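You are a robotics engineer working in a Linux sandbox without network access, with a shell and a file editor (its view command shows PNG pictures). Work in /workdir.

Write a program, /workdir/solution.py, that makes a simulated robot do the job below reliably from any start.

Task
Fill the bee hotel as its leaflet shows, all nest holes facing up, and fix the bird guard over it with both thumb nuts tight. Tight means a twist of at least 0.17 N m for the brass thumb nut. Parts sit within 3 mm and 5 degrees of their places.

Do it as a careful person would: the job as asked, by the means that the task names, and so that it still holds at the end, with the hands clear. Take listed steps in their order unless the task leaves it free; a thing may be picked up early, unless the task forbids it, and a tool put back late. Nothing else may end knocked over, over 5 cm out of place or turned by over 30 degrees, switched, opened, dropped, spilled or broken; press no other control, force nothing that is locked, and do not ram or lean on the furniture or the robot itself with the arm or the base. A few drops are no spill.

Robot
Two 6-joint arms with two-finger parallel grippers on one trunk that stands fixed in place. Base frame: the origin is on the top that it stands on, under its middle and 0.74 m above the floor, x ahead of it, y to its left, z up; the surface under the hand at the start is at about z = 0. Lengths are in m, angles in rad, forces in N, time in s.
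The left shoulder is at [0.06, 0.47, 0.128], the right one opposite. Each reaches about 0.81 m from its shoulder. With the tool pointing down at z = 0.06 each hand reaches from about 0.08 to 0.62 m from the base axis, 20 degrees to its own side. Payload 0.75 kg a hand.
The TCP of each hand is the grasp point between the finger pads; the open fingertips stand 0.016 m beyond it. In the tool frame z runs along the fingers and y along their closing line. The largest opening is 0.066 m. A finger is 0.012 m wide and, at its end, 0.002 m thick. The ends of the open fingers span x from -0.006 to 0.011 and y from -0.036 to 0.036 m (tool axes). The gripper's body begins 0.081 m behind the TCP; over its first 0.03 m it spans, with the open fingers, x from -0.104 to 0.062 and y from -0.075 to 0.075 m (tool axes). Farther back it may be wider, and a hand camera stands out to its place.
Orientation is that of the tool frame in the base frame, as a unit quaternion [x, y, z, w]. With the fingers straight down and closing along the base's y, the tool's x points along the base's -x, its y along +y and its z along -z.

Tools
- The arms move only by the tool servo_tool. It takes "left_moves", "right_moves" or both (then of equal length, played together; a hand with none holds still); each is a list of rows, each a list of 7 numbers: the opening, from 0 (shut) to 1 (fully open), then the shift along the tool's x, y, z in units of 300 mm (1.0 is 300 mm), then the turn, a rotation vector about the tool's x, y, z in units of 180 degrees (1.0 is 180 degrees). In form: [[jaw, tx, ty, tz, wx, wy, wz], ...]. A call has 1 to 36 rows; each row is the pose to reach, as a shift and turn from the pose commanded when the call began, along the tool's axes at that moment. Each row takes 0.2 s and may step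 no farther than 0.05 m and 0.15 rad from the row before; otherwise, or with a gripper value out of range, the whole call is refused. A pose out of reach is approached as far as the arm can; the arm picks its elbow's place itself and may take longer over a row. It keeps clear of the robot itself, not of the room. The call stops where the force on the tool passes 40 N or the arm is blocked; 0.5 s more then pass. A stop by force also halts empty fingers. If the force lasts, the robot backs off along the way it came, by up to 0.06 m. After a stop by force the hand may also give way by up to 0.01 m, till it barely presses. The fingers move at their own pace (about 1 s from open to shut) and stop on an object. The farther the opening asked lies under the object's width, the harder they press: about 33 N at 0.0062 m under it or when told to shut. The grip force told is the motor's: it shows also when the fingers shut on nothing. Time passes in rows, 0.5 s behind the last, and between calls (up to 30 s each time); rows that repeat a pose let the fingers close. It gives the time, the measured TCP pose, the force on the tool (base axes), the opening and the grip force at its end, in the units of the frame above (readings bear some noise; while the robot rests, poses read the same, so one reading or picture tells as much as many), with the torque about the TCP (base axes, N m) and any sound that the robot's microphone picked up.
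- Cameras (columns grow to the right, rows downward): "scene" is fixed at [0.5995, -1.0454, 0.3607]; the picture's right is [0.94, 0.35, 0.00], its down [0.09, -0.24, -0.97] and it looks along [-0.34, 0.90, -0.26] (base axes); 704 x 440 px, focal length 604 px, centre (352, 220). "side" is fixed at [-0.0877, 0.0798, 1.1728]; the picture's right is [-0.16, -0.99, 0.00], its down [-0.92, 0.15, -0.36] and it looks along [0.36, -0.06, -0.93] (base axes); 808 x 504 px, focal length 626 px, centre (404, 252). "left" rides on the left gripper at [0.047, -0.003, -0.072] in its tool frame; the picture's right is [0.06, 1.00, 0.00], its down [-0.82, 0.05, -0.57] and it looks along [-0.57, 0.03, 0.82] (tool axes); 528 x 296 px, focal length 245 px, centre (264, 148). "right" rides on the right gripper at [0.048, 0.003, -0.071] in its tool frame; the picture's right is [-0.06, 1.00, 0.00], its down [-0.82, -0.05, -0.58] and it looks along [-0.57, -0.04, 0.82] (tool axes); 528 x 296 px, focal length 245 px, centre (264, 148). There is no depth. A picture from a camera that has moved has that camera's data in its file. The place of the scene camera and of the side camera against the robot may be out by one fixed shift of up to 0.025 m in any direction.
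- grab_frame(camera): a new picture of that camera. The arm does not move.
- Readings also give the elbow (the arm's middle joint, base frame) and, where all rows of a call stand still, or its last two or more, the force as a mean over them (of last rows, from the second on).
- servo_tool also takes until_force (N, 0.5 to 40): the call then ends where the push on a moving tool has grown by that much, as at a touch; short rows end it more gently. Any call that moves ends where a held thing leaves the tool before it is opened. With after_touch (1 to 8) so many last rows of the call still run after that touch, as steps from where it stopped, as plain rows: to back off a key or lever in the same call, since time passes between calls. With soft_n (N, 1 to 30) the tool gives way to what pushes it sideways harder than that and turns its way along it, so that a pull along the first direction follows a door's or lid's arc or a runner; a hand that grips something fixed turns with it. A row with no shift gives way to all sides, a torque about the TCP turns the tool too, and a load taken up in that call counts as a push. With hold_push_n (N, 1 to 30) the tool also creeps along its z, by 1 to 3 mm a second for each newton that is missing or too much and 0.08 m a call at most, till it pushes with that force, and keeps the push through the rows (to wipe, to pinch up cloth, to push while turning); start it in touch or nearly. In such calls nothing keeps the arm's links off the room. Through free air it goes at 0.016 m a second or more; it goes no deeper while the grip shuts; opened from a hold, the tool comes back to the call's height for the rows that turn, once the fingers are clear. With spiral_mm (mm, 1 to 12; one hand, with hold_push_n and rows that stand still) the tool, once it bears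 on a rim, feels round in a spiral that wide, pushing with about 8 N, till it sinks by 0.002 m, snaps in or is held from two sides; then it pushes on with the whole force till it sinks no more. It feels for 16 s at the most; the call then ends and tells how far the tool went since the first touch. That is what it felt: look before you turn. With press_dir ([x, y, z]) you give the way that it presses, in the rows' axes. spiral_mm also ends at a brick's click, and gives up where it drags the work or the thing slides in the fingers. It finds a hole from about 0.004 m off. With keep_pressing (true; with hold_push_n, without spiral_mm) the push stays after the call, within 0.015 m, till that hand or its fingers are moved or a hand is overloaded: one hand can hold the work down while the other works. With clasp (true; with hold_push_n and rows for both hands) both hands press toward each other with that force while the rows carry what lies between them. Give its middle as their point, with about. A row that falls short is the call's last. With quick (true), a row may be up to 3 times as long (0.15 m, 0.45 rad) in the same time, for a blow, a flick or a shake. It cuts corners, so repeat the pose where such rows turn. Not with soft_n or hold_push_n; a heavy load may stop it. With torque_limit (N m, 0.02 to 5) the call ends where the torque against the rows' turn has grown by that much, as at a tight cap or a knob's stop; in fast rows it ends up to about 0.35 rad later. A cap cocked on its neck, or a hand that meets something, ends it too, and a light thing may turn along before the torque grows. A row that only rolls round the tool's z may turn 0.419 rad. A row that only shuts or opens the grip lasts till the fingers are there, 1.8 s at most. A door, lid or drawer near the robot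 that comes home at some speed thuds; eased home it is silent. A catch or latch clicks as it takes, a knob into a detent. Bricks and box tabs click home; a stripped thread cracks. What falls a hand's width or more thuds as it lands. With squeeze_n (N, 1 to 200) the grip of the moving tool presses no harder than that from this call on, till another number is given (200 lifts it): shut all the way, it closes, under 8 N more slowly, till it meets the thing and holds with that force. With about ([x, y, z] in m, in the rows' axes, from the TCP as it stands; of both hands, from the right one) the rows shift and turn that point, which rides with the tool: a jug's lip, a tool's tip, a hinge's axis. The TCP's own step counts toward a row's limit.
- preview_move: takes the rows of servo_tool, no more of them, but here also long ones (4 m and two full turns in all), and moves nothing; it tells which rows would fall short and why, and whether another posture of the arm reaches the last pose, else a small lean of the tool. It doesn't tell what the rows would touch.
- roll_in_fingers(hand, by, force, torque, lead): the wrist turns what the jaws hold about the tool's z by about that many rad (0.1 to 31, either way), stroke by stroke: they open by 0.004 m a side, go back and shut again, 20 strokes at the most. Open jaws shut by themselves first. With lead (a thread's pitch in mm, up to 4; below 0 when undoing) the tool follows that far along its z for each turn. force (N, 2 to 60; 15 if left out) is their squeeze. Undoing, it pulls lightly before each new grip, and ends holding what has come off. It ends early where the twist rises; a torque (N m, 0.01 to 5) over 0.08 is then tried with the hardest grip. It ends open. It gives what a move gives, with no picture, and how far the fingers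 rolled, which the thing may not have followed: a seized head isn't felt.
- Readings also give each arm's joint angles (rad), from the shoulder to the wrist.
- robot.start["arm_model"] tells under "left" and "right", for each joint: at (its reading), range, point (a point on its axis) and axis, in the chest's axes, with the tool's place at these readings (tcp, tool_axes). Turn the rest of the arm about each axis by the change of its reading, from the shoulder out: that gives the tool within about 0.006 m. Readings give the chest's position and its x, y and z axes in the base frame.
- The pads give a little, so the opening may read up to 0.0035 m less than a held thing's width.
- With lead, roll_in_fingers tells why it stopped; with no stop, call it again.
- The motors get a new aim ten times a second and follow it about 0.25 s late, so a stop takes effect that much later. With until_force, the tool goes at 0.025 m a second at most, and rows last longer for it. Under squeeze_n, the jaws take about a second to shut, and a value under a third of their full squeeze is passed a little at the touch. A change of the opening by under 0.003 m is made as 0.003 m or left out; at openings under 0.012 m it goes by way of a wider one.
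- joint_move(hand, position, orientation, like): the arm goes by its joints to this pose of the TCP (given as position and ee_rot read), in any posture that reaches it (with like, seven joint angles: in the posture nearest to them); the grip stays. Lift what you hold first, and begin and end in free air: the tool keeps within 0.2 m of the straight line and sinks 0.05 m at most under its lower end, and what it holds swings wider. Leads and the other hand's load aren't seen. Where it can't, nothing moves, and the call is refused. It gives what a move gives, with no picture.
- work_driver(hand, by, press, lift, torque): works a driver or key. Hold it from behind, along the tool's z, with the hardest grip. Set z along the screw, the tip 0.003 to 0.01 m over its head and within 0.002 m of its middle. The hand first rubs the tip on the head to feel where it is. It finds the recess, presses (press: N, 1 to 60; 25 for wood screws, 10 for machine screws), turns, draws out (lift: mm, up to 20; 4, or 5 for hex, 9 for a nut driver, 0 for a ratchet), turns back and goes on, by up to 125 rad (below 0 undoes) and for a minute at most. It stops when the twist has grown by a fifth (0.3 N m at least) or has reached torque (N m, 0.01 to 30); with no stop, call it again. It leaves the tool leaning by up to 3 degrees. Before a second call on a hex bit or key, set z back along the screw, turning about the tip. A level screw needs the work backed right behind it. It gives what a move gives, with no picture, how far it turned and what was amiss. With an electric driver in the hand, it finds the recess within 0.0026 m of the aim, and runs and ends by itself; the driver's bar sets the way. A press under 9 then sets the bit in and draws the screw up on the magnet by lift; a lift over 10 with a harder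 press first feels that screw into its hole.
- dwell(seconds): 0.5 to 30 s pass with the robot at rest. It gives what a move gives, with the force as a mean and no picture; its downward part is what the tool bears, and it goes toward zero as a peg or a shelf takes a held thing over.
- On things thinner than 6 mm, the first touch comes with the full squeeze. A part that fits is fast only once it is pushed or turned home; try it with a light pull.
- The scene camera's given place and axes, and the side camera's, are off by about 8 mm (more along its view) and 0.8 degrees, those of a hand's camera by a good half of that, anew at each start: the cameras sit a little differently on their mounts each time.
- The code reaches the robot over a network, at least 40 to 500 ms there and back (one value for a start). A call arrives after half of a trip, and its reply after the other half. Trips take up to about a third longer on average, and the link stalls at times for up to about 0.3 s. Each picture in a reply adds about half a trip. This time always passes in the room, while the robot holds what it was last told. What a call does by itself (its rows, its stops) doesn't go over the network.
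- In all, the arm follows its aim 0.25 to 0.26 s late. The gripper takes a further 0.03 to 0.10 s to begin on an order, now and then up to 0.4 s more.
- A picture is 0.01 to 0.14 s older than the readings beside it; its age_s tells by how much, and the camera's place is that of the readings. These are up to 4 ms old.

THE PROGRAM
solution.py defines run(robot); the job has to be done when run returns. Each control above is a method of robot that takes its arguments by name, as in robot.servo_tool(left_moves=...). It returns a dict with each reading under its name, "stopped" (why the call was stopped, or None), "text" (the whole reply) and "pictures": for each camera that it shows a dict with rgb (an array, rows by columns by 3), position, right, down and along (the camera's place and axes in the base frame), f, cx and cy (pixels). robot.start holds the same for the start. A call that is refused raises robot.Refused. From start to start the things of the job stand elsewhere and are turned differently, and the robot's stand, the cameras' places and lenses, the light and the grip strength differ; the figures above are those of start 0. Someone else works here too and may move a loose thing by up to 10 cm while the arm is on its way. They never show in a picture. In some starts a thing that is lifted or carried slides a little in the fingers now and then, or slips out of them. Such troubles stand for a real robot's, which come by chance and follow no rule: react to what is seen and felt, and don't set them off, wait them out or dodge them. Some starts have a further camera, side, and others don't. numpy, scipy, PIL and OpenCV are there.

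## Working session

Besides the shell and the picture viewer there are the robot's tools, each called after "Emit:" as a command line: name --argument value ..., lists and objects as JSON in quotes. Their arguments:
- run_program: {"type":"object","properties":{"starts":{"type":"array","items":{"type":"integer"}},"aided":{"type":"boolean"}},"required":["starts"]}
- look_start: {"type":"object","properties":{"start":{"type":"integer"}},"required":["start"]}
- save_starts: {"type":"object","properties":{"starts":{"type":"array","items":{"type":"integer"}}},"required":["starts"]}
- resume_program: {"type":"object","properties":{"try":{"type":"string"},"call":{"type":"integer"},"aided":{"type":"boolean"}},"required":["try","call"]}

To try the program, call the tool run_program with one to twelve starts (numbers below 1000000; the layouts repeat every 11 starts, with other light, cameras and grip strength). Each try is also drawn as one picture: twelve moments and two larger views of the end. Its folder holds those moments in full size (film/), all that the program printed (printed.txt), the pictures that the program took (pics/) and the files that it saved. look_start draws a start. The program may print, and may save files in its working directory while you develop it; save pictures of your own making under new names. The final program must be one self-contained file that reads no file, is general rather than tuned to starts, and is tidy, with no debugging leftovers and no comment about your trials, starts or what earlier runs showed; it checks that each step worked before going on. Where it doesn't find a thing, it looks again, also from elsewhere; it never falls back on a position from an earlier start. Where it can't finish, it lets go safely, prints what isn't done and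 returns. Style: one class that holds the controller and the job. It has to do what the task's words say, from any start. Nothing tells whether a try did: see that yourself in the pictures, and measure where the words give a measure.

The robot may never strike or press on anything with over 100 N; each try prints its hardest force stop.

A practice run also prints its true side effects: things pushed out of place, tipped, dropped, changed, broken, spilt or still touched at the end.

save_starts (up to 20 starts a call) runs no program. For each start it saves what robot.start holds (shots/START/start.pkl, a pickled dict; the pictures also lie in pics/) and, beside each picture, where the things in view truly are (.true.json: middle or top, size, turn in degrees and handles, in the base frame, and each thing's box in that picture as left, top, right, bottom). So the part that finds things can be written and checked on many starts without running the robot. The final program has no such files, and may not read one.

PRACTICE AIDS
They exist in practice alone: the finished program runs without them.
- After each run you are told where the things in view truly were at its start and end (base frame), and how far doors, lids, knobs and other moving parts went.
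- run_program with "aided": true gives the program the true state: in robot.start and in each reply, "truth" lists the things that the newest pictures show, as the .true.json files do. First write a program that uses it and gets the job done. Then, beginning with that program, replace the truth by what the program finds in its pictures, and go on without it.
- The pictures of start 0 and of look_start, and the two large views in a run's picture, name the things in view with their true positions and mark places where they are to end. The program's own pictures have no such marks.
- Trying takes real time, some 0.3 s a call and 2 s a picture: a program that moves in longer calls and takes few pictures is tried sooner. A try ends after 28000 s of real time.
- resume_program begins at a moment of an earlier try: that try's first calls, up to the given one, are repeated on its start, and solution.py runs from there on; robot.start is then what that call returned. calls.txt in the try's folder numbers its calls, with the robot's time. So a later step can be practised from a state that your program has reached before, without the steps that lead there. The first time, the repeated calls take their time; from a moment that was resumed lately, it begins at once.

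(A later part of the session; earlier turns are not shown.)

```bash
cd /workdir && cat src/e_job.py
```

```text
# ---------------------------------------------------------------- the job

# Where each hand looks from: degrees toward the other arm, radius, spin and lean.
SURVEY = {
    'left': [(0, 0.2, 0, -12), (35, 0.2, 0, -12), (70, 0.2, 0, -12), (72, 0.32, 0, 0), (45, 0.32, 0, 0), (18, 0.32, 0, 0),
             (-8, 0.32, 0, 0), (30, 0.42, 0, 0), (48, 0.44, 0, 0), (64, 0.44, 0, 0), (78, 0.44, 0, 0), (68, 0.54, 150, 22),
             (54, 0.54, 150, 22)],
    'right': [(-25, 0.2, 0, -12), (8, 0.2, 0, -12), (40, 0.2, 0, -12), (72, 0.2, 0, -12), (75, 0.32, 0, 0), (48, 0.32, 0, 0),
              (20, 0.32, 0, 0), (-10, 0.32, 0, 0), (-8, 0.44, 0, 0), (14, 0.44, 0, 0), (36, 0.44, 0, 0), (58, 0.44, 0, 0),
              (78, 0.44, 0, 0), (66, 0.55, 165, 25), (46, 0.55, 165, 25), (26, 0.55, 165, 25), (6, 0.55, 165, 25)]}
RUN_UP = np.array([6, 15, 12, 11, 12, 15]) * 1e-3
# Where a part is tried, in units of its slack, when it doesn't go in at once.
SEARCH = [(0, 0)] * 3 + circle(6, 0.9) + [(0, 0)] + circle(8, 1.8, phase=0.4)


class BeeHotel:
    def __init__(self, robot):
        self.robot = robot
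        self.arms = [make_arm(side, robot.start) for side in ('left', 'right')]
        self.fixtures = Rec(model=fixtures_shape(self.arms), pose=np.eye(4))
        self.things = []
        self.case = None
        self.note(robot.start)

    # ------------------------------------------------------------ moving

    def note(self, reply):
        for arm in self.arms:
            pose = forward(arm, np.array(reply[arm.side + '_joint angles'])[REAL_JOINTS] * arm.signs)
            arm.read = inverse(arm, frame(reply[arm.side + '_position'], pose[:3, :3]))
            arm.gap = reply[arm.side + '_finger_gap']
        return reply

    def tool(self, arm):
        return tool_at(arm, arm.read + arm.offsets)

    def anchor(self, arm):
        """Makes the commanded pose known again. The hand must be in free air."""
        joints = arm.goal - arm.offsets
        aim = forward(arm, joints + lag(arm, arm.goal, arm.drag))
        self.note(self.robot.joint_move(
            hand=arm.side, position=aim[:3, 3].tolist(), orientation=Rotation.from_matrix(aim[:3, :3]).as_quat().tolist(),
            like=np.insert(joints * arm.signs, 2, 0).tolist()))
        arm.aim, arm.anchored, arm.trim = aim, True, np.zeros(6)

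    def play(self, arm, path, **options):
        """Leads the arm through these true joint angles, one row each, allowing for sag and friction."""
        aims = []
        for joints in path:
            arm.drag = np.clip(arm.drag + (joints - arm.goal) / 0.002, -1, 1)
            arm.goal = joints
            aim = forward(arm, joints - arm.offsets + lag(arm, joints, arm.drag) + arm.trim)
            before = aims[-1] if aims else arm.aim
            step = step_of(inv(before) @ aim)
            count = int(max(np.linalg.norm(step[:3]) / 0.049, np.linalg.norm(step[3:]) / 0.148)) + 1
            aims += [before @ nudge(step * (i + 1) / count) for i in range(count)]
        while aims:
            steps = np.array([step_of(inv(arm.aim) @ aim) for aim in aims[:36]])
            count = int(np.argmax(np.r_[np.linalg.norm(steps[:, 3:], axis=1) > 1.5, True]))
            rows = np.c_[np.full(count, arm.jaw), steps[:count] / ROW_UNITS].tolist()
            reply = self.note(self.robot.servo_tool(**{arm.side + '_moves': rows}, **options))
            arm.aim, aims = aims[count - 1], aims[count:]
            if reply['stopped']:
                self.say('STOPPED', reply['stopped'])  #D
                self.lose_track(arm)
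            if arm.held and arm.gap < arm.held.kind.width - 7 * MM:
                thing, arm.held = arm.held, None
                thing.pose, thing.lost = self.tool(arm) @ arm.hold, True
                raise RuntimeError('the %s slipped out of the fingers' % thing.name)
            if reply['stopped']:
                break
        return reply

    def lose_track(self, arm):
        """After a call that gave way or was cut short, the commanded pose is only known roughly."""
        arm.goal, arm.drag, arm.trim, arm.anchored = arm.read + arm.offsets, np.zeros(6), np.zeros(6), False
        arm.aim = forward(arm, arm.read + lag(arm, arm.goal, arm.drag))

    def swing(self, arm, pose):
        self.play(arm, eased(arm.goal, joint_line(arm, arm.goal, joints_for(arm, pose)), 2))

    def glide(self, arm, pose, step=0.012):
        """Moves the tool along a straight line."""
        start = tool_at(arm, arm.goal)
        way = step_of(inv(start) @ pose)
        count = int(max(np.linalg.norm(way[:3]), 0.15 * np.linalg.norm(way[3:])) / step) + 1
        return self.play(arm, eased(arm.goal, [joints_for(arm, start @ nudge(way * (i + 1) / count)) for i in range(count)]))

    def obstacles(self, *spared):
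        return solids([thing for thing in self.things if not thing.lost and not any(thing is each for each in spared)] + [self.fixtures])

    def travel(self, arm, pose):
        """Goes up, across and down to a pose, once the other arm is out of the way."""
        other = self.arms[arm is self.arms[0]]
        if other.goal[0] * other.mirror > 0:
            self.park(other)
        load = moved(arm.hold, arm.held.kind.balls) if arm.held else None
        path = route(arm, tool_at(arm, arm.goal), pose, self.obstacles(arm.held), arm.gap, load)
        if path is None:
            raise RuntimeError('no clear way for the %s arm' % arm.side)
        arm.trim = np.zeros(6)
        stopped = self.play(arm, eased(arm.goal, path, 2))['stopped']
        if stopped:
            raise RuntimeError('the %s arm was stopped: %s' % (arm.side, stopped))
        if not arm.anchored:
            self.anchor(arm)

    def park(self, arm):
        pose = polar(arm, -10 * DEG, 0.24, 0.27)
        self.play(arm, route(arm, tool_at(arm, arm.goal), pose, self.obstacles(), arm.gap))

    def set_jaw(self, arm, gap, **options):
        arm.jaw = min(gap / FULL_GAP, 1.0)
        return self.note(self.robot.servo_tool(**{arm.side + '_moves': [[arm.jaw] + [0.0] * 6]}, **options))

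    def run_up(self, arm, target):
        """Comes down to these joint angles in one and the same way each time, so that the miss repeats."""
        way = joints_for(arm, lifted(tool_at(arm, target), 0.011)) - target
        way = np.maximum(np.abs(way), RUN_UP) * np.where(np.abs(way) > RUN_UP / 2, np.sign(way), [1, -1, 1, -1, 1, 1])
        self.play(arm, [target + way * share for share in (1, 1, 0.8, 0.6, 0.4, 0.2, 0, 0)])
        return target - arm.read - arm.offsets

    def approach(self, arm, pose, points, tolerance, tries):
        """Repeats the run-up, trimming the command, until these points of the tool stand right."""
        target = joints_for(arm, pose)
        fresh = not arm.trim.any()
        if fresh:
            arm.trim = joints_for(arm, lifted(pose, 3 * MM)) - target
        for attempt in range(tries):
            error = self.run_up(arm, target)
            miss = carry(self.tool(arm), points) - carry(pose, points)
            self.say('  run-up', 'err', error * 1000, 'miss', miss.mean(0) * 1000, np.abs(miss[:, :2]).max() * 1000, quiet=True)  #D
            if np.linalg.norm(miss[:, :2], axis=1).max() < tolerance * (1 + attempt / 10) and abs(miss[:, 2].mean()) < 1.8 * MM:
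                break
            arm.trim = arm.trim + error * max(1 / (attempt + 3 - 1.7 * fresh), 0.2) * (attempt < tries - 1)
        self.say('  approached', attempt + 1, miss.mean(0) * 1000, np.abs(miss[:, :2]).max() * 1000)  #D

    def dip(self, arm, depth):
        """Lowers the tool by the shoulder alone, so that the other joints stay where friction holds them."""
        turn = np.eye(6)[1] * depth / np.linalg.norm(self.tool(arm)[:2, 3] - arm.shoulder[:2])
        self.play(arm, [arm.goal + turn * share for share in (0.5, 1, 1)])

    # ------------------------------------------------------------ looking

    def look(self, arm):
        for _ in range(3):
            before = forward(arm, arm.read)
            view = open_view(self.robot.grab_frame(camera=arm.side)['pictures'][arm.side])
            arm.read = inverse(arm, view.told @ inv(arm.told_camera))
            self.say('  look', step_of(inv(before) @ forward(arm, arm.read)) * 1000, quiet=True)  #D
            if np.linalg.norm(forward(arm, arm.read)[:3, 3] - before[:3, 3]) < 1.2 * MM:
                break
        view.side, view.read, view.gap = arm.side, arm.read, arm.gap
        self.locate(view)
        self.keep(view)  #D
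        return view

    def locate(self, view):
        arm = self.arms[view.side == 'right']
        view.camera = tool_at(arm, view.read + arm.offsets) @ arm.camera
        mask_fingers(view, arm.camera)

    def survey(self):
        """Looks the table over, calibrates the arms on the case and finds everything."""
        views, sightings = [], []
        for arm in self.arms:
            self.anchor(arm)
            self.swing(arm, polar(arm, -10 * DEG, 0.24, 0.29))
        for arm in self.arms:
            for inward, radius, spin, lean in SURVEY[arm.side]:
                self.swing(arm, polar(arm, inward * DEG, radius, 0.29 + 0.03 * (lean > 0), spin * DEG, lean * DEG))
                views.append(self.look(arm))
            self.swing(arm, polar(arm, -10 * DEG, 0.24, 0.29))
            sightings.append(sight_fingers(arm, [view for view in views if view.side == arm.side]))
            arm.camera = inv(sightings[-1].pose)
        for view in views:
            self.locate(view)
        place, best_first = first_sight_of_case(views)
        state = calibrate(self.arms, np.r_[place, np.zeros(34)], sightings, best_first)[0]
        self.say('calibrated', [sum(s.side == a.side for s in sightings) for a in self.arms], state[:3], np.array([np.linalg.norm(s.root @ step_of(inv(s.pose) @ case_in_view(self.arms, state, s.side, s.read))) for s in sightings]).round(1))  #D
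        for arm in self.arms:
            arm.goal = arm.goal + arm.offsets
        for view in views:
            self.locate(view)
        self.case = make_thing('case', flat(*state[:3]))
        self.things = [self.case] + find_leaflet(views)
        wanted = [name for name, kind in KINDS.items() if name not in ('case', 'leaflet', 'tube') for _ in range(kind.count)]
        self.things += find_things(views, wanted, self.things)[0]
        self.say('found', ' '.join('%s:%.2f' % (t.name[:4], getattr(t, 'match', 0)) for t in self.things))  #D
        rack = self.loose('rack')[0]
        for x in (-63, -21, 21, 63):
            self.things.append(make_thing('tube', rack.pose))
            self.put(self.things[-1], rack, seat(x, 0, 0, 5))

    def loose(self, name):
        return [thing for thing in self.things if thing.name == name and not thing.done]

    def put(self, thing, host, seat):
        thing.host, thing.seat = host, seat
        self.shift(thing, host.pose @ seat)

    def shift(self, thing, pose):
        """Notes a new pose for a thing and for all that sits in it."""
        thing.pose = pose
        for other in self.things:
            if other.host is thing:
                self.shift(other, pose @ other.seat)

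    def around(self, view, thing):
        return seen_from(view, [other for other in self.things if other is not thing and not other.lost
                                and np.linalg.norm(other.pose[:2, 3] - thing.pose[:2, 3]) < 0.25])

    def sight(self, view, thing, doubt, tries=1, pose=None):
        """Fits a thing in a picture, starting from its known pose with a covariance in the room's axes."""
        pose = thing.pose if pose is None else pose
        fit = fit_pose(view, thing.model, inv(view.camera) @ pose, in_own_axes(pose, doubt), self.around(view, thing), tries)
        fit.pose = view.camera @ fit.pose
        self.say('  sight', thing.name, 'match %.2f n %d' % (fit.match, fit.count), step_of(inv(pose) @ fit.pose) * [1e3, 1e3, 1e3, 57.3, 57.3, 57.3])  #D
        return fit

    def sight_held(self, arm, view):
        """Finds how the held thing sits in the fingers, where it may have slid or swung."""
        thing = arm.held
        thing.pose = self.tool(arm) @ arm.hold
        lever = adjoint(inv(arm.hold) @ frame(thing.kind.pad))
        others, spin = self.around(view, thing), 2 if thing.kind.facings > 4 else 0.5
        near, far = (fit_pose(view, thing.model, inv(arm.camera) @ arm.hold, lever @ doubt @ lever.T, others, tries)
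                     for doubt, tries in ((spread(1, 0.4, 1, 0.6, 2, spin), 1), (spread(3.5, 0.4, 7, 0.6, 7, spin), 4)))
        fit = far if evidence(far) > evidence(near) + 4 + 0.02 * near.count else near
        self.say('  held', 'match %.2f/%.2f n %d' % (near.match, far.match, fit.count), step_of(inv(arm.hold) @ arm.camera @ fit.pose) * [1e3, 1e3, 1e3, 57.3, 57.3, 57.3], 'gap', arm.gap * 1000)  #D
        if fit.match > 0.45:
            arm.hold = arm.camera @ fit.pose
        thing.pose = self.tool(arm) @ arm.hold
        return fit

    def sight_host(self, view, host):
        """Finds the case, or what sits in it, afresh."""
        case = self.sight(view, self.case, spread(2, 2, 1, 0.3, 0.3, 0.7), pose=levelled(self.case.pose))
        if case.count > 60 and case.match < 0.45:
            self.case.lost = True
            raise RuntimeError('the case is not where it was')
        if case.count > 60:
            self.shift(self.case, case.pose)
        if host is not self.case:
            fit = self.sight(view, host, spread(0.8, 0.8, 0.6, 0.4, 0.4, 1.2))
            if fit.match > 0.5:
                self.put(host, self.case, inv(self.case.pose) @ fit.pose)

    def look_at(self, point, distance, arms=None, spin=0.0):
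        """Takes a picture of a point from above, with the arm for which that is easiest."""
        options = [(cost, arm, pose) for arm in arms or self.arms for cost, pose in lookouts(arm, point, distance, spin)[:6]]
        for _, arm, pose in sorted(options, key=lambda option: option[0]):
            if route(arm, tool_at(arm, arm.goal), pose, self.obstacles(), arm.gap):
                self.travel(arm, pose)
                return self.look(arm)
        return None

    def seek(self, thing):
        """Looks for a lost thing, farther and farther from where it was."""
        centre, views = thing.pose[:2, 3], []
        known = [other for other in self.things if not other.lost and not (other.host and (other.host.lost or other.host.host and other.host.host.lost))]
        for reach, count in ((0.07, 4), (0.18, 6), (0.32, 10)):
            for x, y in circle(count, reach, *centre):
                view = self.look_at((np.clip(x, 0.1, 0.7), np.clip(y, -0.6, 0.6), 0.03), 0.31)
                views += [view] * bool(view)
            found = find_things(views, [thing.name], known, centre - reach - thing.kind.radius - 0.08, centre + reach + thing.kind.radius + 0.08)[0]
            self.say('SEEK', thing.name, [(round(t.match, 2), round(float(t.score), 2), t.pose[:2, 3] - centre) for t in found])  #D
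            if found and found[0].match > 0.6:
                thing.host, thing.lost = None, False
                return self.shift(thing, found[0].pose)
        raise RuntimeError('the %s is nowhere to be seen' % thing.name)

    def confirm(self, plan):
        """Looks at a thing and its neighbours from above before the hand comes down among them."""
        arm, thing = plan.arm, plan.thing
        arm.anchored = False
        self.set_jaw(arm, FULL_GAP)
        view = self.look_at(carry(thing.pose, UP * thing.kind.level / 2), 0.23, [arm], joints_for(arm, thing.pose @ plan.grip)[5])
        if view is None:
            return
        for other in self.things:
            if not other.host and other.name != 'leaflet' and np.linalg.norm(other.pose[:2, 3] - thing.pose[:2, 3]) < 0.13 + other.kind.radius:
                fit = self.sight(view, other, spread(2.5, 2.5, 0.7, 0.3, 0.3, 2))
                shown = fit.count > 0.35 * len(other.model.points) ** 0.8 or other is thing
                other.lost = shown and fit.match < 0.42
                if shown and fit.match > 0.6:
                    self.shift(other, levelled(fit.pose))
        if any(other.lost for other in self.things):
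            raise RuntimeError('something has been moved')

    # ------------------------------------------------------------ handling

    def pick(self, plan):
        arm, thing, grip = plan.arm, plan.thing, plan.grip
        self.set_jaw(arm, thing.kind.width + OPEN_BY)
        self.travel(arm, lifted(thing.pose @ grip, thing.kind.height - carry(grip, thing.kind.pad)[2] + 0.022))
        fit = self.sight(self.look(arm), thing, spread(2.5, 2.5, 0.7, 0.4, 0.4, 2))
        if fit.match < 0.42:
            thing.lost = True
            raise RuntimeError('the %s is not where it was' % thing.name)
        thing.pose = fit.pose
        self.glide(arm, lifted(thing.pose @ grip, 0.012))
        self.approach(arm, thing.pose @ grip, thing.kind.pad[None], 1.1 * MM, 6)
        reply = self.set_jaw(arm, 0, squeeze_n=thing.kind.squeeze)
        self.say('  gripped', arm.gap * 1000, reply[arm.side + '_grasp_force'])  #D
        if abs(arm.gap - thing.kind.width) > 6 * MM:
            self.open_and_rise(arm, thing.kind.width + OPEN_BY)
            raise RuntimeError('the grip on the %s failed' % thing.name)
        hold = inv(self.tool(arm)) @ thing.pose
        hold[1, 3] -= carry(hold, carry(grip, thing.kind.pad))[1]
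        arm.held, arm.hold, thing.origin, thing.host = thing, hold, thing.pose, None
        self.glide(arm, lifted(tool_at(arm, arm.goal), 0.025))
        self.sight_held(arm, self.look(arm))

    def open_and_rise(self, arm, gap):
        arm.held = None
        self.set_jaw(arm, gap)
        self.glide(arm, lifted(tool_at(arm, arm.goal), 0.035))

    def set_down(self, arm, pose):
        """Stands the held thing on the table."""
        thing = arm.held
        self.travel(arm, lifted(pose, 0.02) @ inv(arm.hold))
        self.sight_held(arm, self.look(arm))
        self.approach(arm, lifted(pose, 3 * MM) @ inv(arm.hold), carry(arm.hold, thing.kind.foot), 2 * MM, 3)
        self.glide(arm, lifted(pose, -2 * MM) @ inv(arm.hold), 0.003)
        thing.pose = levelled(self.tool(arm) @ arm.hold)
        self.open_and_rise(arm, thing.kind.width + OPEN_BY)

    def height_over(self, arm, target):
        """How far the highest corner of the held thing's foot is above a pose."""
        return carry(inv(target) @ self.tool(arm) @ arm.hold, arm.held.kind.foot)[:, 2].max()

    def lower(self, arm, target, start):
        """Lets the held thing down from start above its seat, as far as the fingers have room. Tells if it got there."""
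        kind, goal, planes = arm.held.kind, target @ inv(arm.hold), self.obstacles(arm.held)
        end = next((rise for rise in np.arange(-1.5, 20) * MM if room_for(planes, goal, kind.width + LET_GO_BY, [rise]) > 0.7 * MM), None)
        if end is None:
            raise RuntimeError('there is no room for the fingers')
        for height in np.linspace(start, end, int((start - end) / 0.009) + 2)[1:]:
            reply = self.glide(arm, lifted(goal, height), 0.004)
            self.say('  down', round(height * 1000), (step_of(inv(target) @ self.tool(arm) @ arm.hold) - height * np.r_[UP, 0, 0, 0]) * [1e3, 1e3, 1e3, 57.3, 57.3, 57.3], reply[arm.side + '_wrist_force'], quiet=True)  #D
            if (inv(goal) @ self.tool(arm))[:3, 3] @ goal[2, :3] > height + 5.5 * MM:
                self.say('  BLOCKED at', height * 1000)  #D
                return False
        self.sight_held(arm, self.look(arm))
        self.say('  bottom', end * 1000, self.height_over(arm, target) * 1000)  #D
        return self.height_over(arm, target) < max(end, 0) + 4 * MM

    def hover(self, arm, host, seat):
        """Brings the held thing over its seat, and finds both afresh."""
        thing = arm.held
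        for height in (max(each, thing.kind.entry + 0.012) for each in (0.148, 0.12, 0.1)):
            pose = lifted(host.pose @ seat, height - (host.pose @ seat)[2, 3]) @ inv(arm.hold)
            if reachable(arm, pose):
                break
        self.travel(arm, pose)
        self.size_up(arm, host)

    def size_up(self, arm, host):
        view = self.look(arm)
        self.sight_held(arm, view)
        self.sight_host(view, host)

    def line_up(self, arm, target, shift):
        """Stands the held thing just over the mouth of its seat. Gives the mouth's height over the seat."""
        kind = arm.held.kind
        entry = kind.entry + self.case.pose[2, 3] - target[2, 3]
        goal = frame(np.r_[shift, 0] * kind.slack) @ target @ inv(arm.hold)
        if not reachable(arm, lifted(goal, entry + 0.012), 0.998):
            raise RuntimeError('the %s has swung too far in the fingers' % arm.held.name)
        self.approach(arm, lifted(goal, entry + 2 * MM), carry(arm.hold, kind.foot), 0.75 * kind.slack, 14)
        return entry

    def insert(self, arm, host, seat):
        """Tries the held thing in its seat until it goes in, and lets go of it there."""
        thing = arm.held
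        self.hover(arm, host, seat)
        over = thing.kind.entry + 0.012 - (host.pose @ seat)[2, 3]
        for shift in SEARCH:
            self.glide(arm, lifted(host.pose @ seat, over) @ inv(arm.hold))
            self.size_up(arm, host)
            target = host.pose @ seat
            entry = self.line_up(arm, target, shift)
            self.dip(arm, 0.007)
            self.sight_held(arm, self.look(arm))
            height = self.height_over(arm, target)
            self.say('  dipped', (height - entry) * 1000, step_of(inv(target) @ thing.pose)[[0, 1, 3, 4, 5]] * [1e3, 1e3, 57.3, 57.3, 57.3])  #D
            if height < entry - 2.2 * MM and self.lower(arm, target, height):
                break
            self.glide(arm, lifted(tool_at(arm, arm.goal), over - (inv(target) @ tool_at(arm, arm.goal) @ arm.hold)[2, 3]), 0.006)
        else:
            raise RuntimeError("the %s doesn't go in" % thing.name)
        self.open_and_rise(arm, thing.kind.width + LET_GO_BY)
        self.put(thing, host, seat)
        view = self.look(arm)
        self.sight_host(view, host)
        fit = self.sight(view, thing, spread(1, 1, 4, 1, 1, 2), 3)
        thing.done = True

    def choose(self, name, goals):
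        """The best move for one thing of this name: to one of the goals, or else to a place on the way there."""
        things, kind = self.loose(name), KINDS[name]
        rise = max(kind.entry + 0.012, 0.1) - goals[0][2, 3]
        plan = cheapest(plan_move(arm, thing, goals, rise, self.obstacles(thing)) for thing in things for arm in self.arms)
        if not plan or (plan.cost > 4 and name != 'tube'):
            stage = cheapest(plan_stage(self.arms, thing, goals, rise, self.obstacles(thing)) for thing in things)
            if stage and (not plan or stage.cost + 2 < plan.cost):
                plan = stage
        if not plan:
            raise RuntimeError('no arm can bring the %s to its place' % name)
        self.say('STEP', name, plan.arm.side, 'lean %.0f cost %.1f' % (np.arccos(min(1, -plan.grip[2, 2])) / DEG, plan.cost), 'goal', plan.goal[:3, 3])  #D
        return plan

    def fit_in(self, name, host, seat):
        """Takes one thing of this name to its seat."""
        for attempt in range(8):
            try:
                for thing in self.things:
                    if thing.lost:
                        self.seek(thing)
                plan = self.choose(name, turned_ways(host.pose @ seat, KINDS[name].folds))
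                turned = inv(host.pose) @ plan.goal
                self.confirm(plan)
                self.pick(plan)
                if plan.goal[2, 3] < 0.005:
                    self.set_down(plan.arm, plan.goal)
                else:
                    return self.insert(plan.arm, host, turned)
            except RuntimeError as trouble:
                self.say('TROUBLE', trouble)  #D
                for arm in self.arms:
                    if arm.held:
                        self.set_down(arm, levelled(arm.held.origin))
        raise RuntimeError('the %s is not in its place' % name)
```

```bash
cd /workdir && cat src/a_geo.py src/b_parts.py
```

```text
from types import SimpleNamespace as Rec

import cv2
import numpy as np
from scipy.optimize import least_squares
from scipy.spatial import cKDTree
from scipy.spatial.transform import Rotation

MM = 1e-3
DEG = np.pi / 180
UP = np.array([0.0, 0.0, 1.0])


# ---------------------------------------------------------------- rigid motions

def rot(vector):
    return cv2.Rodrigues(np.asarray(vector, float))[0]


def turn_of(matrix):
    return Rotation.from_matrix(matrix[:3, :3]).as_rotvec()


def frame(position=(0, 0, 0), axes=None):
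    pose = np.eye(4)
    pose[:3, 3] = position
    if axes is not None:
        pose[:3, :3] = axes
    return pose


def flat(x, y, yaw=0.0, z=0.0):
    return frame((x, y, z), rot((0, 0, yaw)))


def inv(pose):
    return frame(-pose[:3, :3].T @ pose[:3, 3], pose[:3, :3].T)


def carry(pose, points):
    return np.asarray(points, float) @ pose[:3, :3].T + pose[:3, 3]


def nudge(step):
    """The pose that a shift and a rotation vector stand for."""
    return frame(step[:3], rot(step[3:]))


def step_of(pose):
    return np.r_[pose[:3, 3], turn_of(pose)]


def adjoint(pose):
    """Carries a small step from the axes of pose to those of its parent."""
    axes, out = pose[:3, :3], np.zeros((6, 6))
    out[:3, :3] = out[3:, 3:] = axes
    out[:3, 3:] = np.cross(pose[:3, 3], axes.T).T
    return out


def yaw_of(pose):
    return np.arctan2(pose[1, 0], pose[0, 0])


def tilt_of(pose):
    return np.arccos(np.clip(pose[2, 2], -1, 1))


def wrap(angle, period=2 * np.pi):
    return (angle + period / 2) % period - period / 2


def spread(*sigmas):
    """Covariance of a pose from three sigmas in mm and three in degrees."""
    return np.diag((np.array(sigmas, float) * [MM, MM, MM, DEG, DEG, DEG]) ** 2)


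# ---------------------------------------------------------------- shapes (drawn in mm)

def shape():
    return Rec(points=np.zeros((0, 3)), tangents=np.zeros((0, 3)), pitch=np.zeros(0),
               planes=np.zeros((0, 10, 4)), opaque=[], hulls=[], rods=[])


def add_samples(model, points, tangents, pitch):
    model.points = np.r_[model.points, points * MM]
    model.tangents = np.r_[model.tangents, tangents]
    model.pitch = np.r_[model.pitch, np.full(len(points), pitch * MM)]


def add_line(model, *corners):
    corners = np.array(corners, float)
    for a, b in zip(corners, corners[1:]):
        length = np.linalg.norm(b - a)
        count = int(length + 0.37) + 1
        along = np.linspace(0.8, length - 0.8, count)[:, None]
        add_samples(model, a + along * (b - a) / length, np.tile((b - a) / length, (count, 1)), length / count)


def add_outline(model, polygon, z):
    add_line(model, *[(x, y, z) for x, y in list(polygon) + [polygon[0]]])


def add_uprights(model, polygon, z0, z1):
    for x, y in polygon:
        add_line(model, (x, y, z0), (x, y, z1))


def add_ring(model, x, y, z, radius):
    count = int(radius * 8 + 0.37) + 6
    angle = np.arange(count) * 2 * np.pi / count
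    cos, sin, zero = np.cos(angle), np.sin(angle), np.zeros(count)
    add_samples(model, np.c_[x + radius * cos, y + radius * sin, z + zero], np.c_[-sin, cos, zero],
                2 * np.pi * radius / count)


def add_prism(model, polygon, z0, z1, opaque=True):
    """A convex solid, which is in the way and as a rule hides what lies behind it."""
    polygon = np.array(polygon, float)
    sides = np.roll(polygon, -1, 0) - polygon
    normals = np.c_[sides[:, 1], -sides[:, 0]] / np.linalg.norm(sides, axis=1)[:, None]
    normals *= np.sign(np.sum(normals * (polygon - polygon.mean(0)), 1))[:, None]
    planes = np.tile([0, 0, 1.0, z1], (10, 1))
    planes[1] = 0, 0, -1, -z0
    planes[2:2 + len(polygon)] = np.c_[normals, np.zeros(len(polygon)), np.sum(normals * polygon, 1)]
    model.planes = np.r_[model.planes, [planes * [1, 1, 1, MM]]]
    model.opaque.append(opaque)
    model.hulls.append(np.array([(x, y, z) for z in (z0, z1) for x, y in polygon]) * MM)


def add_rod(model, x, y, radius, z0, z1, outline=True):
    add_prism(model, circle(8, radius * 1.03, x, y), z0, z1)
    if outline:
        add_wire(model, (x, y, z0), (x, y, z1), radius)


def add_wire(model, start, end, radius):
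    length = np.linalg.norm(np.subtract(end, start))
    along = np.subtract(end, start) / length
    axis = start + np.linspace(1, length - 1, int(length + 0.37))[:, None] * along
    model.rods.append((axis * MM, along, radius * MM))


def circle(count, radius, x=0.0, y=0.0, phase=0.0):
    angles = phase + np.arange(count) * 2 * np.pi / count
    return [(x + radius * np.cos(a), y + radius * np.sin(a)) for a in angles]


def rectangle(x0, x1, y0, y1):
    return [(x0, y0), (x1, y0), (x1, y1), (x0, y1)]


def add_solid(model, polygon, z0, z1, foot=True):
    add_prism(model, polygon, z0, z1)
    add_outline(model, polygon, z1)
    add_uprights(model, polygon, z0, z1)
    if foot:
        add_outline(model, polygon, z0)


# ---------------------------------------------------------------- pictures

def project(view, points):
    """Pixels of points given in the camera's axes."""
    return points[..., :2] / np.maximum(points[..., 2:], 1e-3) * view.f + view.centre


def sample(image, pixels):
    grid = pixels.reshape(-1, pixels.shape[-2], 2).astype(np.float32)
    values = cv2.remap(image, grid, None, cv2.INTER_LINEAR, borderMode=cv2.BORDER_REPLICATE)
    return values.reshape(pixels.shape[:-1] + image.shape[2:])


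def open_view(picture):
    rgb = picture['rgb'].astype(np.float32)
    return Rec(rgb=rgb, f=picture['f'], centre=np.array([picture['cx'], picture['cy']]) - 0.5,
               size=np.array(rgb.shape[1::-1]), smooth=cv2.GaussianBlur(rgb, (0, 0), 0.6),
               told=frame(picture['position'], Rotation.from_matrix(
                   np.c_[picture['right'], picture['down'], picture['along']]).as_matrix()),
               free=np.ones(rgb.shape[:2], np.float32), fields={})


def hidden(model, pose, points, margin):
    """Which points (camera axes) lie behind the solids of a model grown by margin."""
    if not len(points):
        return np.zeros(0, bool)
    back = inv(pose)
    eye = back[:3, 3]
    rays = carry(back, points) - eye
    planes = model.planes[model.opaque]
    normals = planes[..., :3]
    room = (planes[..., 3] + margin - normals @ eye)[..., None]
    rate = normals @ rays.T
    rate[np.abs(rate) < 1e-9] = 1e-9
    cross = room / rate
    enter = np.where(rate < 0, cross, 0).max(1)
    leave = np.where(rate > 0, cross, 1).min(1)
    return (enter < leave).any(0)


def contour(model, pose):
    """A model's edge samples together with the outlines of its rods as the camera sees them."""
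    points, tangents, pitch = [model.points], [model.tangents], [model.pitch]
    eye = inv(pose)[:3, 3]
    for axis, along, radius in model.rods:
        toward = eye - axis[0] - along * ((eye - axis[0]) @ along)
        distance = max(np.linalg.norm(toward), radius)
        toward, cos = toward / distance, radius / distance
        sideways = np.cross(along, toward) * np.sqrt(1 - cos ** 2)
        points += [axis + radius * (toward * cos + sideways), axis + radius * (toward * cos - sideways)]
        tangents.append(np.tile(along, (2 * len(axis), 1)))
        pitch.append(np.full(2 * len(axis), MM))
    return np.concatenate(points), np.concatenate(tangents), np.concatenate(pitch)


def seen_edges(view, model, pose, others=(), spacing=3.0, apart=2.0):
    """Evenly spaced samples of the edges of a model that the camera can see."""
    points, tangents, pitch = contour(model, pose)
    local = carry(pose, points)
    pixels = project(view, local)
    run = project(view, local + tangents @ pose[:3, :3].T * pitch[:, None]) - pixels
    length = np.linalg.norm(run, axis=1)
    inside = (local[:, 2] > 0.02) & (pixels > 2).all(1) & (pixels < view.size - 3).all(1)
    inside &= length > 0.15 * pitch * view.f / np.maximum(local[:, 2], 0.02)
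    keep = np.flatnonzero(np.diff(np.floor(np.cumsum(length * inside) / spacing), prepend=0) > 0)
    keep = keep[view.free[pixels[keep, 1].round().astype(int), pixels[keep, 0].round().astype(int)] > 0.5]
    keep = keep[~hidden(model, pose, local[keep], -0.25 * MM)]
    for other, other_pose in others:
        keep = keep[~hidden(other, other_pose, local[keep], 0.7 * MM)]
    normals = run[keep, ::-1] * [1, -1] / length[keep, None]
    if apart and len(keep):
        a, b = cKDTree(pixels[keep]).query_pairs(apart + 1, output_type='ndarray').T
        across = np.abs(np.sum((pixels[keep[a]] - pixels[keep[b]]) * normals[a], 1))
        twin = (np.abs(np.sum(normals[a] * normals[b], 1)) > 0.97) & (across > 0.5) & (across < apart)
        lone = np.setdiff1d(np.arange(len(keep)), np.r_[a[twin], b[twin]])
        keep, normals = keep[lone], normals[lone]
    return Rec(index=keep, points=points[keep], pixels=pixels[keep], normals=normals)


def pixel_rates(view, pose, points):
    """How the pixels of a model's points move with a small step of its pose (n, 2, 6)."""
    local = carry(pose, points)
    lens = np.zeros((len(points), 2, 3))
    lens[:, 0, 0] = lens[:, 1, 1] = view.f / local[:, 2]
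    lens[:, :, 2] = -view.f * local[:, :2] / local[:, 2:] ** 2
    shift = lens @ pose[:3, :3]
    return np.concatenate([shift, np.cross(points[:, None, :], shift)], 2)


def edge_offsets(view, edges, reach):
    """For each sample, the way along its normal to the likeliest edge, and that edge's strength."""
    offsets = np.arange(-reach - 1, reach + 1.01, 0.5)
    line = edges.pixels[:, None] + offsets[None, :, None] * edges.normals[:, None]
    side = (edges.normals[:, ::-1] * [1, -1])[:, None]
    profile = (2 * sample(view.smooth, line) + sample(view.smooth, line + side)
               + sample(view.smooth, line - side)) / 4
    slope = np.linalg.norm(profile[:, 2:] - profile[:, :-2], axis=2) * (sample(view.free, line)[:, 1:-1] > 0.5)
    before, at, after = slope[:, :-2], slope[:, 1:-1], slope[:, 2:]
    offsets = offsets[2:-2]
    merit = (at >= before) * (at > after) * (before > 0) * (after > 0) * at / (at + 25)
    best = np.argmax(merit * np.exp(-0.5 * (offsets / (0.7 * reach)) ** 2), 1)
    pick = np.arange(len(best)), best
    fine = 0.25 * (after[pick] - before[pick]) / np.maximum(2 * at[pick] - before[pick] - after[pick], 1e-6)
    return offsets[best] + np.clip(fine, -0.25, 0.25), at[pick] * (merit[pick] > 0)


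def edge_field(view, blur):
    """Edge direction (doubled angle) times a saturating strength, blurred."""
    if blur not in view.fields:
        if blur:
            view.fields[blur] = cv2.GaussianBlur(edge_field(view, 0), (0, 0), blur)
        else:
            gx = cv2.Sobel(view.smooth, cv2.CV_32F, 1, 0) / 8
            gy = cv2.Sobel(view.smooth, cv2.CV_32F, 0, 1) / 8
            xx, yy, xy = (gx * gx).sum(2), (gy * gy).sum(2), (gx * gy).sum(2)
            view.fields[0] = np.dstack([xx - yy, 2 * xy]) * (view.free / (xx + yy + 9 ** 2))[..., None]
    return view.fields[blur]


def search_pose(view, model, pose, cov, others, rng, count=1500):
    """Anneals a cloud of poses drawn from cov onto the picture's edges."""
    edges = seen_edges(view, model, pose, others, apart=0)
    if len(edges.index) < 8:
        return pose
    some = rng.permutation(len(edges.index))[:220]
    pixels, normals = edges.pixels[some], edges.normals[some]
    root = np.linalg.cholesky(cov + 1e-14 * np.eye(6))
    rates = pixel_rates(view, pose, edges.points[some]) @ root
    doubled = np.c_[normals[:, 0] ** 2 - normals[:, 1] ** 2, 2 * normals[:, 0] * normals[:, 1]]
    power = np.einsum('nij,nik->jk', rates, rates) / len(some)
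    cloud = rng.normal(size=(count, 6)) * 1.3
    cloud[0] = 0
    wide = np.sqrt(np.trace(power))
    for blur in [b for b in (6, 4, 3, 2, 1.5) if b < wide / 1.5] + [1, 1]:
        moved = pixels + (cloud @ rates.reshape(-1, 6).T).reshape(len(cloud), -1, 2)
        score = np.einsum('kni,ni->k', sample(edge_field(view, blur), moved), doubled) / len(some)
        score = score / max(score.max(), 1e-6) - 0.006 * (cloud ** 2).sum(1)
        elite = cloud[np.argsort(-score)[:count // 25]]
        jitter = np.linalg.cholesky(np.linalg.inv(power / (0.4 * blur) ** 2 + 3 * np.eye(6)))
        cloud = np.r_[elite, np.repeat(elite, 16, 0) + rng.normal(size=(16 * len(elite), 6)) @ jitter.T]
    return pose @ nudge(root @ cloud[0])


def refine_pose(view, model, pose, prior, cov, others=(), reaches=(3, 2, 1.5, 1.5)):
    """Robust least squares on the edges. Gives the pose, what the picture tells of it, and the share matched."""
    stiffness = np.linalg.inv(cov)
    info, match, count = np.zeros((6, 6)), 0.0, 0
    for reach in reaches:
        edges = seen_edges(view, model, pose, others)
        count = len(edges.index)
        if count < 6:
            return Rec(pose=pose, info=np.zeros((6, 6)), match=0.0, count=count, miss=0.0)
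        offsets, strength = edge_offsets(view, edges, reach)
        rates = np.einsum('ni,nij->nj', edges.normals, pixel_rates(view, pose, edges.points))
        trust = strength ** 2 / (strength ** 2 + 12 ** 2) * min(1.0, 60 / count) ** 0.5 / 0.6 ** 2
        drift, step = step_of(inv(prior) @ pose), np.zeros(6)
        for width in (0.8 * reach, 0.5 * reach, 0.35 * reach, 0.3 * reach):
            weight = trust / (1 + ((offsets - rates @ step) / width) ** 2) ** 2
            info = (rates.T * weight) @ rates
            step = np.linalg.solve(info + stiffness, rates.T @ (weight * offsets) - stiffness @ drift)
        match = np.mean((np.abs(offsets - rates @ step) < 0.8) * np.clip(strength / 8, 0, 1))
        pose = pose @ nudge(step)
    drift = step_of(inv(prior) @ pose)
    return Rec(pose=pose, info=info, match=match, count=count, miss=np.sqrt(drift @ stiffness @ drift))


def evidence(fit):
    return fit.count * (fit.match - 0.55)


def fit_pose(view, model, prior, cov, others=(), tries=2):
    """The pose of a model in the camera's axes, from a prior and its covariance in the model's axes."""
    rng = np.random.default_rng(0)
    starts = [prior] + [search_pose(view, model, prior, cov, others, rng) for _ in range(tries)]
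    fits = [refine_pose(view, model, start, prior, cov, others, (4, 3, 2, 1.5, 1.5)) for start in starts]
    most = max(fit.count for fit in fits)
    return max(fits, key=lambda fit: fit.match * (fit.count / max(most, 1)) ** 0.5 - 0.002 * fit.miss ** 2)


# ---------------------------------------------------------------- the things of the job (mm)

RIM, FLOOR, POST, STUD, POST_X, BAR = 72.0, 12.0, 116.0, 137.0, 103.0, 7.0
CELL_X, CELL_Y, GROOVE_X, HOLE_XY = 64.0, 32.0, 32.0, 12.5


def case_shape():
    model = shape()
    near, far = GROOVE_X - 7.5, GROOVE_X + 7.5
    quarter = [(near, 57), (near, 62.5), (far, 62.5), (far, 57), (89, 57), (89, 7.5), (94.5, 7.5)]
    half = quarter + [(x, -y) for x, y in quarter[::-1]]
    inner = half + [(-x, y) for x, y in half[::-1]]
    wide, deep = 111.4, 75.4
    add_outline(model, inner, RIM)
    add_outline(model, rectangle(-wide, wide, -deep, deep), RIM)
    add_uprights(model, inner, FLOOR, RIM)
    add_uprights(model, [(-wide, -deep), (wide, -deep)], 0, RIM)
    add_outline(model, rectangle(-89, 89, -57, 57), FLOOR)
    add_line(model, (-wide, deep, 0), (-wide, -deep, 0), (wide, -deep, 0), (wide, deep, 0))
    add_prism(model, [(-wide, -deep), (wide, -deep), (wide, deep), (0, 140), (-wide, deep)], 0, FLOOR)
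    for s in (-1, 1):
        add_prism(model, rectangle(-wide, wide, s * 62.5, s * deep), 0, RIM)
        add_prism(model, rectangle(s * 94.5, s * wide, -deep, deep), 0, RIM)
        add_prism(model, rectangle(-near, near, s * 57, s * deep), 0, RIM)
        for t in (-1, 1):
            add_prism(model, rectangle(t * far, t * wide, s * 57, s * deep), 0, RIM)
            add_prism(model, rectangle(t * 89, t * wide, s * 7.5, s * deep), 0, RIM)
        roof = [(0, 140), (s * 128, 65.4), (s * 134, 75.7), (0, 153)]
        add_prism(model, roof, 0, 94.7)
        add_line(model, *[(x, y, 94.7) for x, y in roof])
        add_uprights(model, roof[1:3], 0, 94.7)
        add_rod(model, s * POST_X, 0, 6, RIM, POST)
        add_ring(model, s * POST_X, 0, POST, 6)
        add_rod(model, s * POST_X, 0, 2.95, POST, STUD)
    return model


def long_shape():
    model = shape()
    board = rectangle(-93.5, 93.5, -7, 7)
    add_prism(model, board, 0, 30)
    add_outline(model, board, 0)
    add_uprights(model, board, 0, 30)
    steps = [-93.5, -GROOVE_X - 7.5, -GROOVE_X + 7.5, GROOVE_X - 7.5, GROOVE_X + 7.5, 93.5]
    for i in (0, 2, 4):
        add_solid(model, rectangle(steps[i], steps[i + 1], -7, 7), 30, 60, foot=False)
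    for i in (1, 3):
        add_outline(model, rectangle(steps[i], steps[i + 1], -7, 7), 30)
    return model


def short_shape():
    model = shape()
    add_solid(model, rectangle(-61.5, 61.5, -7, 7), 30, 60, foot=False)
    add_outline(model, rectangle(-7.5, 7.5, -7, 7), 30)
    for s in (-1, 1):
        leg = rectangle(s * 7.5, s * 61.5, -7, 7)
        add_prism(model, leg, 0, 60)
        add_outline(model, leg, 0)
        add_uprights(model, leg, 0, 30)
    return model


def loft_shape():
    """The origin lies under the knob."""
    model = shape()
    add_solid(model, [(-100.5, -22), (100.5, -22), (100.5, -18.5), (0, 39.4), (-100.5, -18.5)], 0, 54.8)
    add_rod(model, 0, 0, 7.8, 55, 82)
    add_ring(model, 0, 0, 80, 8)
    for s in (-1, 1):
        add_outline(model, rectangle(s * 27.3, s * 33, -16.8, 10.7), 55)
        add_outline(model, rectangle(s * 52.4, s * 58.1, -16.8, -3.8), 55)
    return model


def guard_shape():
    model = shape()
    add_solid(model, rectangle(-114, 114, -11, 11), 0, BAR)
    add_solid(model, rectangle(-70.5, 70.5, -7.8, 7.8), BAR, 20, foot=False)
    add_prism(model, rectangle(-91.5, 91.5, -59.5, 59.5), 0.2, 5, opaque=False)
    for s in (-1, 1):
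        add_ring(model, s * POST_X, 0, BAR, 3.05)
        add_wire(model, (-87, s * 57.9, 3.9), (87, s * 57.9, 3.9), 1.4)
        add_wire(model, (s * 90, -55, 3.9), (s * 90, 55, 3.9), 1.4)
        add_wire(model, (-88, s * 33.8, 3.9), (88, s * 33.8, 3.9), 0.55)
    for x in np.arange(-3, 4) * 22.55:
        add_wire(model, (x, -56, 3.9), (x, 56, 3.9), 0.55)
    return model


def block_shape(height, places, radius):
    model = shape()
    add_solid(model, rectangle(-24, 24, -24, 24), 0, height)
    for x in places:
        for y in places:
            add_ring(model, x, y, height, radius)
    return model


def log_shape():
    model = shape()
    add_rod(model, 0, 0, 24, 0, 80)
    add_ring(model, 0, 0, 0, 24)
    add_ring(model, 0, 0, 80, 24)
    for x, y in [(0, 0)] + circle(6, 13.5):
        add_ring(model, x, y, 80, 2.9)
    return model


def bundle_shape(rings, radius, bore):
    model = shape()
    for x, y in [(0, 0)] + [place for ring in rings for place in circle(*ring)]:
        add_ring(model, x, y, 80.5, bore)
    for x, y in circle(*rings[-1]):
        add_rod(model, x, y, radius, 0, 80)
    add_rod(model, 0, 0, rings[-1][1], 0, 80, outline=False)
    return model


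def round_shape(radius, bore, bottom, top):
    model = shape()
    add_rod(model, 0, 0, radius, bottom, top)
    for z in (bottom, top):
        add_ring(model, 0, 0, z, radius)
    add_ring(model, 0, 0, top, bore)
    return model


def nut_shape():
    model = round_shape(12.7, 2.9, 4, 14)
    add_rod(model, 0, 0, 6.3, 0, 4, outline=False)
    add_ring(model, 0, 0, 0, 6.3)
    add_ring(model, 0, 0, 0, 2.9)
    return model


def rack_shape():
    model = shape()
    add_solid(model, rectangle(-85.6, 85.6, -18.3, 18.3), 0, 22.7)
    return model


def finger_shape(gap):
    """The edges of the fingers that the hand's camera sees against the room, in the tool's axes."""
    model = shape()
    half = gap / MM / 2
    for s in (-1, 1):
        add_line(model, (14.25, s * (half + 13.9), -12), (8.56, s * (half + 1.86), 16))
        add_line(model, (8.56, s * half, 16), (-1.33, s * half, 16.1), (-15.5, s * (half + 3.86), -24))
    return model


def finger_hulls(gap):
    half = gap / MM / 2
    blade = [(x, y, 16) for x in (-1.3, 8.6) for y in (0, 1.9)] + [(x, y, -42) for x in (-22, 20.4) for y in (5, 27)]
    root = [(x, y, z) for x, z in ((26.4, -42), (23, -38), (-9, -38), (-9, -60), (21, -60)) for y in (2, 45)]
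    return [(np.array(hull) + [0, half, 0]) * [MM, s * MM, MM] for s in (-1, 1) for hull in (blade, root)]


def leaflet_shape(slope=60 * DEG):
    """A wedge whose z runs along the front edge, y up and x away from the reader."""
    model = shape()
    x, y = 297 * np.cos(slope), 297 * np.sin(slope)
    add_prism(model, [(0, 0), (x, 0), (x, y)], -210, 210)
    add_line(model, (0, 0.6, -210), (0, 0.6, 210), (x, y + 0.6, 210), (x, y + 0.6, -210), (0, 0.6, -210))
    for z in (-210, 210):
        add_line(model, (0, 0.6, z), (40, 0.6, z))
    return model


def fixtures_shape(arms):
    """The table, the arms' feet and the mast."""
    model = shape()
    add_prism(model, rectangle(-2000, 2000, -2000, 2000), -100, 0)
    for radius, height in ((56, 25), (42, 90), (30, 700)):
        add_rod(model, 0, 0, radius, 0, height)
    for arm in arms:
        add_rod(model, *arm.shoulder[:2] / MM, 105, 0, 25)
        add_rod(model, *arm.shoulder[:2] / MM, 75, 0, 170)
    return model


def define(model, level, folds, count=1, rest=np.eye(4)):
    """A kind of thing. It is sought by its edges at the height level, and looks the same folds times in a turn."""
    corners = np.concatenate(model.hulls)
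    points = np.r_[model.points[::6], corners]
    return Rec(model=model, level=level * MM, folds=folds, count=count, rest=rest, height=corners[:, 2].max(),
               radius=np.linalg.norm(corners[:, :2], axis=1).max(), balls=np.c_[points, np.zeros(len(points))])


def part(model, level, folds, width, holds, foot, slack, count=1, facings=2, entry=RIM, drop=0, squeeze=200, pad=(2.5, 0, 9),
         leans=(0, 10, 20, 28, 35, 42, 50, -10, -20)):
    """A kind of part. It is gripped across width at one of the points holds, the first being the best.
    Its foot meets the mouth of its seat at the height entry, with slack to each side, and it may slide the last drop."""
    kind = define(model, level, folds, count)
    vars(kind).update(width=width * MM, holds=np.array(holds) * MM, foot=np.c_[foot, np.zeros(len(foot))] * MM,
                      slack=slack * MM, facings=facings, entry=entry * MM, drop=drop * MM, squeeze=squeeze,
                      pad=np.array(pad) * MM, leans=np.array(leans) * DEG)
    return kind


def filling(model, height, folds, width):
    square = folds == 4
    return part(model, height, folds, width, [(0, 0, height - 15)], rectangle(-24, 24, -24, 24) if square else [(0, 0)],
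                1, facings=4 if square else 24, drop=9)


KINDS = {
    'case': define(case_shape(), RIM, 1),
    'leaflet': define(leaflet_shape(), 0.6, 1, rest=frame(axes=rot((np.pi / 2, 0, 0)))),
    'rack': define(rack_shape(), 22.7, 2),
    'long divider': part(long_shape(), 60, 2, 14, [(0, 0, 38), (0, 0, 48)], rectangle(-93.5, 93.5, -7, 7), 0.5),
    'short divider': part(short_shape(), 60, 2, 14, [(x, 0, z) for z in (38, 48) for x in (-22, 22)],
                          rectangle(-61.5, 61.5, -7, 7), 0.5, count=2),
    'loft': part(loft_shape(), 55, 1, 16, [(0, 0, 66)], [(-100, -22), (100, -22), (0, 39)], 1.2, facings=24, entry=94.7),
    'guard': part(guard_shape(), BAR, 2, 16, [(0, 0, 16)], [(-POST_X, 0), (POST_X, 0)], 0.7, entry=STUD),
    'tube holder': filling(block_shape(76, (-HOLE_XY, HOLE_XY), 6.2), 76, 4, 48),
    'oak block': filling(block_shape(80, (-15, 0, 15), 3.4), 80, 4, 48),
    'blue block': filling(block_shape(80, (-16.5, -5.5, 5.5, 16.5), 1.7), 80, 4, 48),
    'birch log': filling(log_shape(), 80, 6, 48),
    'bamboo bundle': filling(bundle_shape([(6, 15.6)], 7.8, 4.87), 80, 6, 47),
    'reed bundle': filling(bundle_shape([(6, 9.4), (12, 18.7)], 4.8, 2.78), 80, 6, 47),
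    'tube': part(round_shape(6, 4, 0, 84), 84, 24, 12, [(0, 0, 70)], [(0, 0)], 0.5, count=4, facings=24, entry=FLOOR + 76,
                 drop=5, squeeze=8),
    'nut': part(nut_shape(), 14, 24, 25, [(0, 0, 9)], [(0, 0)], 0.6, count=2, facings=24, entry=STUD,
                pad=(0, 0, 8.5))}
CASE = KINDS['case'].model


def make_thing(name, pose):
    """A thing that sits in another has that for its host, and its seat in the host's axes."""
    return Rec(name=name, kind=KINDS[name], model=KINDS[name].model, pose=pose, host=None, seat=None, done=False, lost=False)


def seat(x, y, yaw=0.0, z=FLOOR):
    return flat(x * MM, y * MM, yaw * DEG, z * MM)


# What the leaflet shows, in its order: each part with its seat in the case, whose roof lies toward +y.
FILLING = [
    ('long divider', seat(0, 0)), ('short divider', seat(-GROOVE_X, 0, 90)), ('short divider', seat(GROOVE_X, 0, 90)),
    ('loft', seat(0, 98.7)),
    ('bamboo bundle', seat(-CELL_X, CELL_Y)), ('blue block', seat(0, CELL_Y)), ('reed bundle', seat(CELL_X, CELL_Y)),
    ('oak block', seat(-CELL_X, -CELL_Y)), ('tube holder', seat(0, -CELL_Y)), ('birch log', seat(CELL_X, -CELL_Y))]
```

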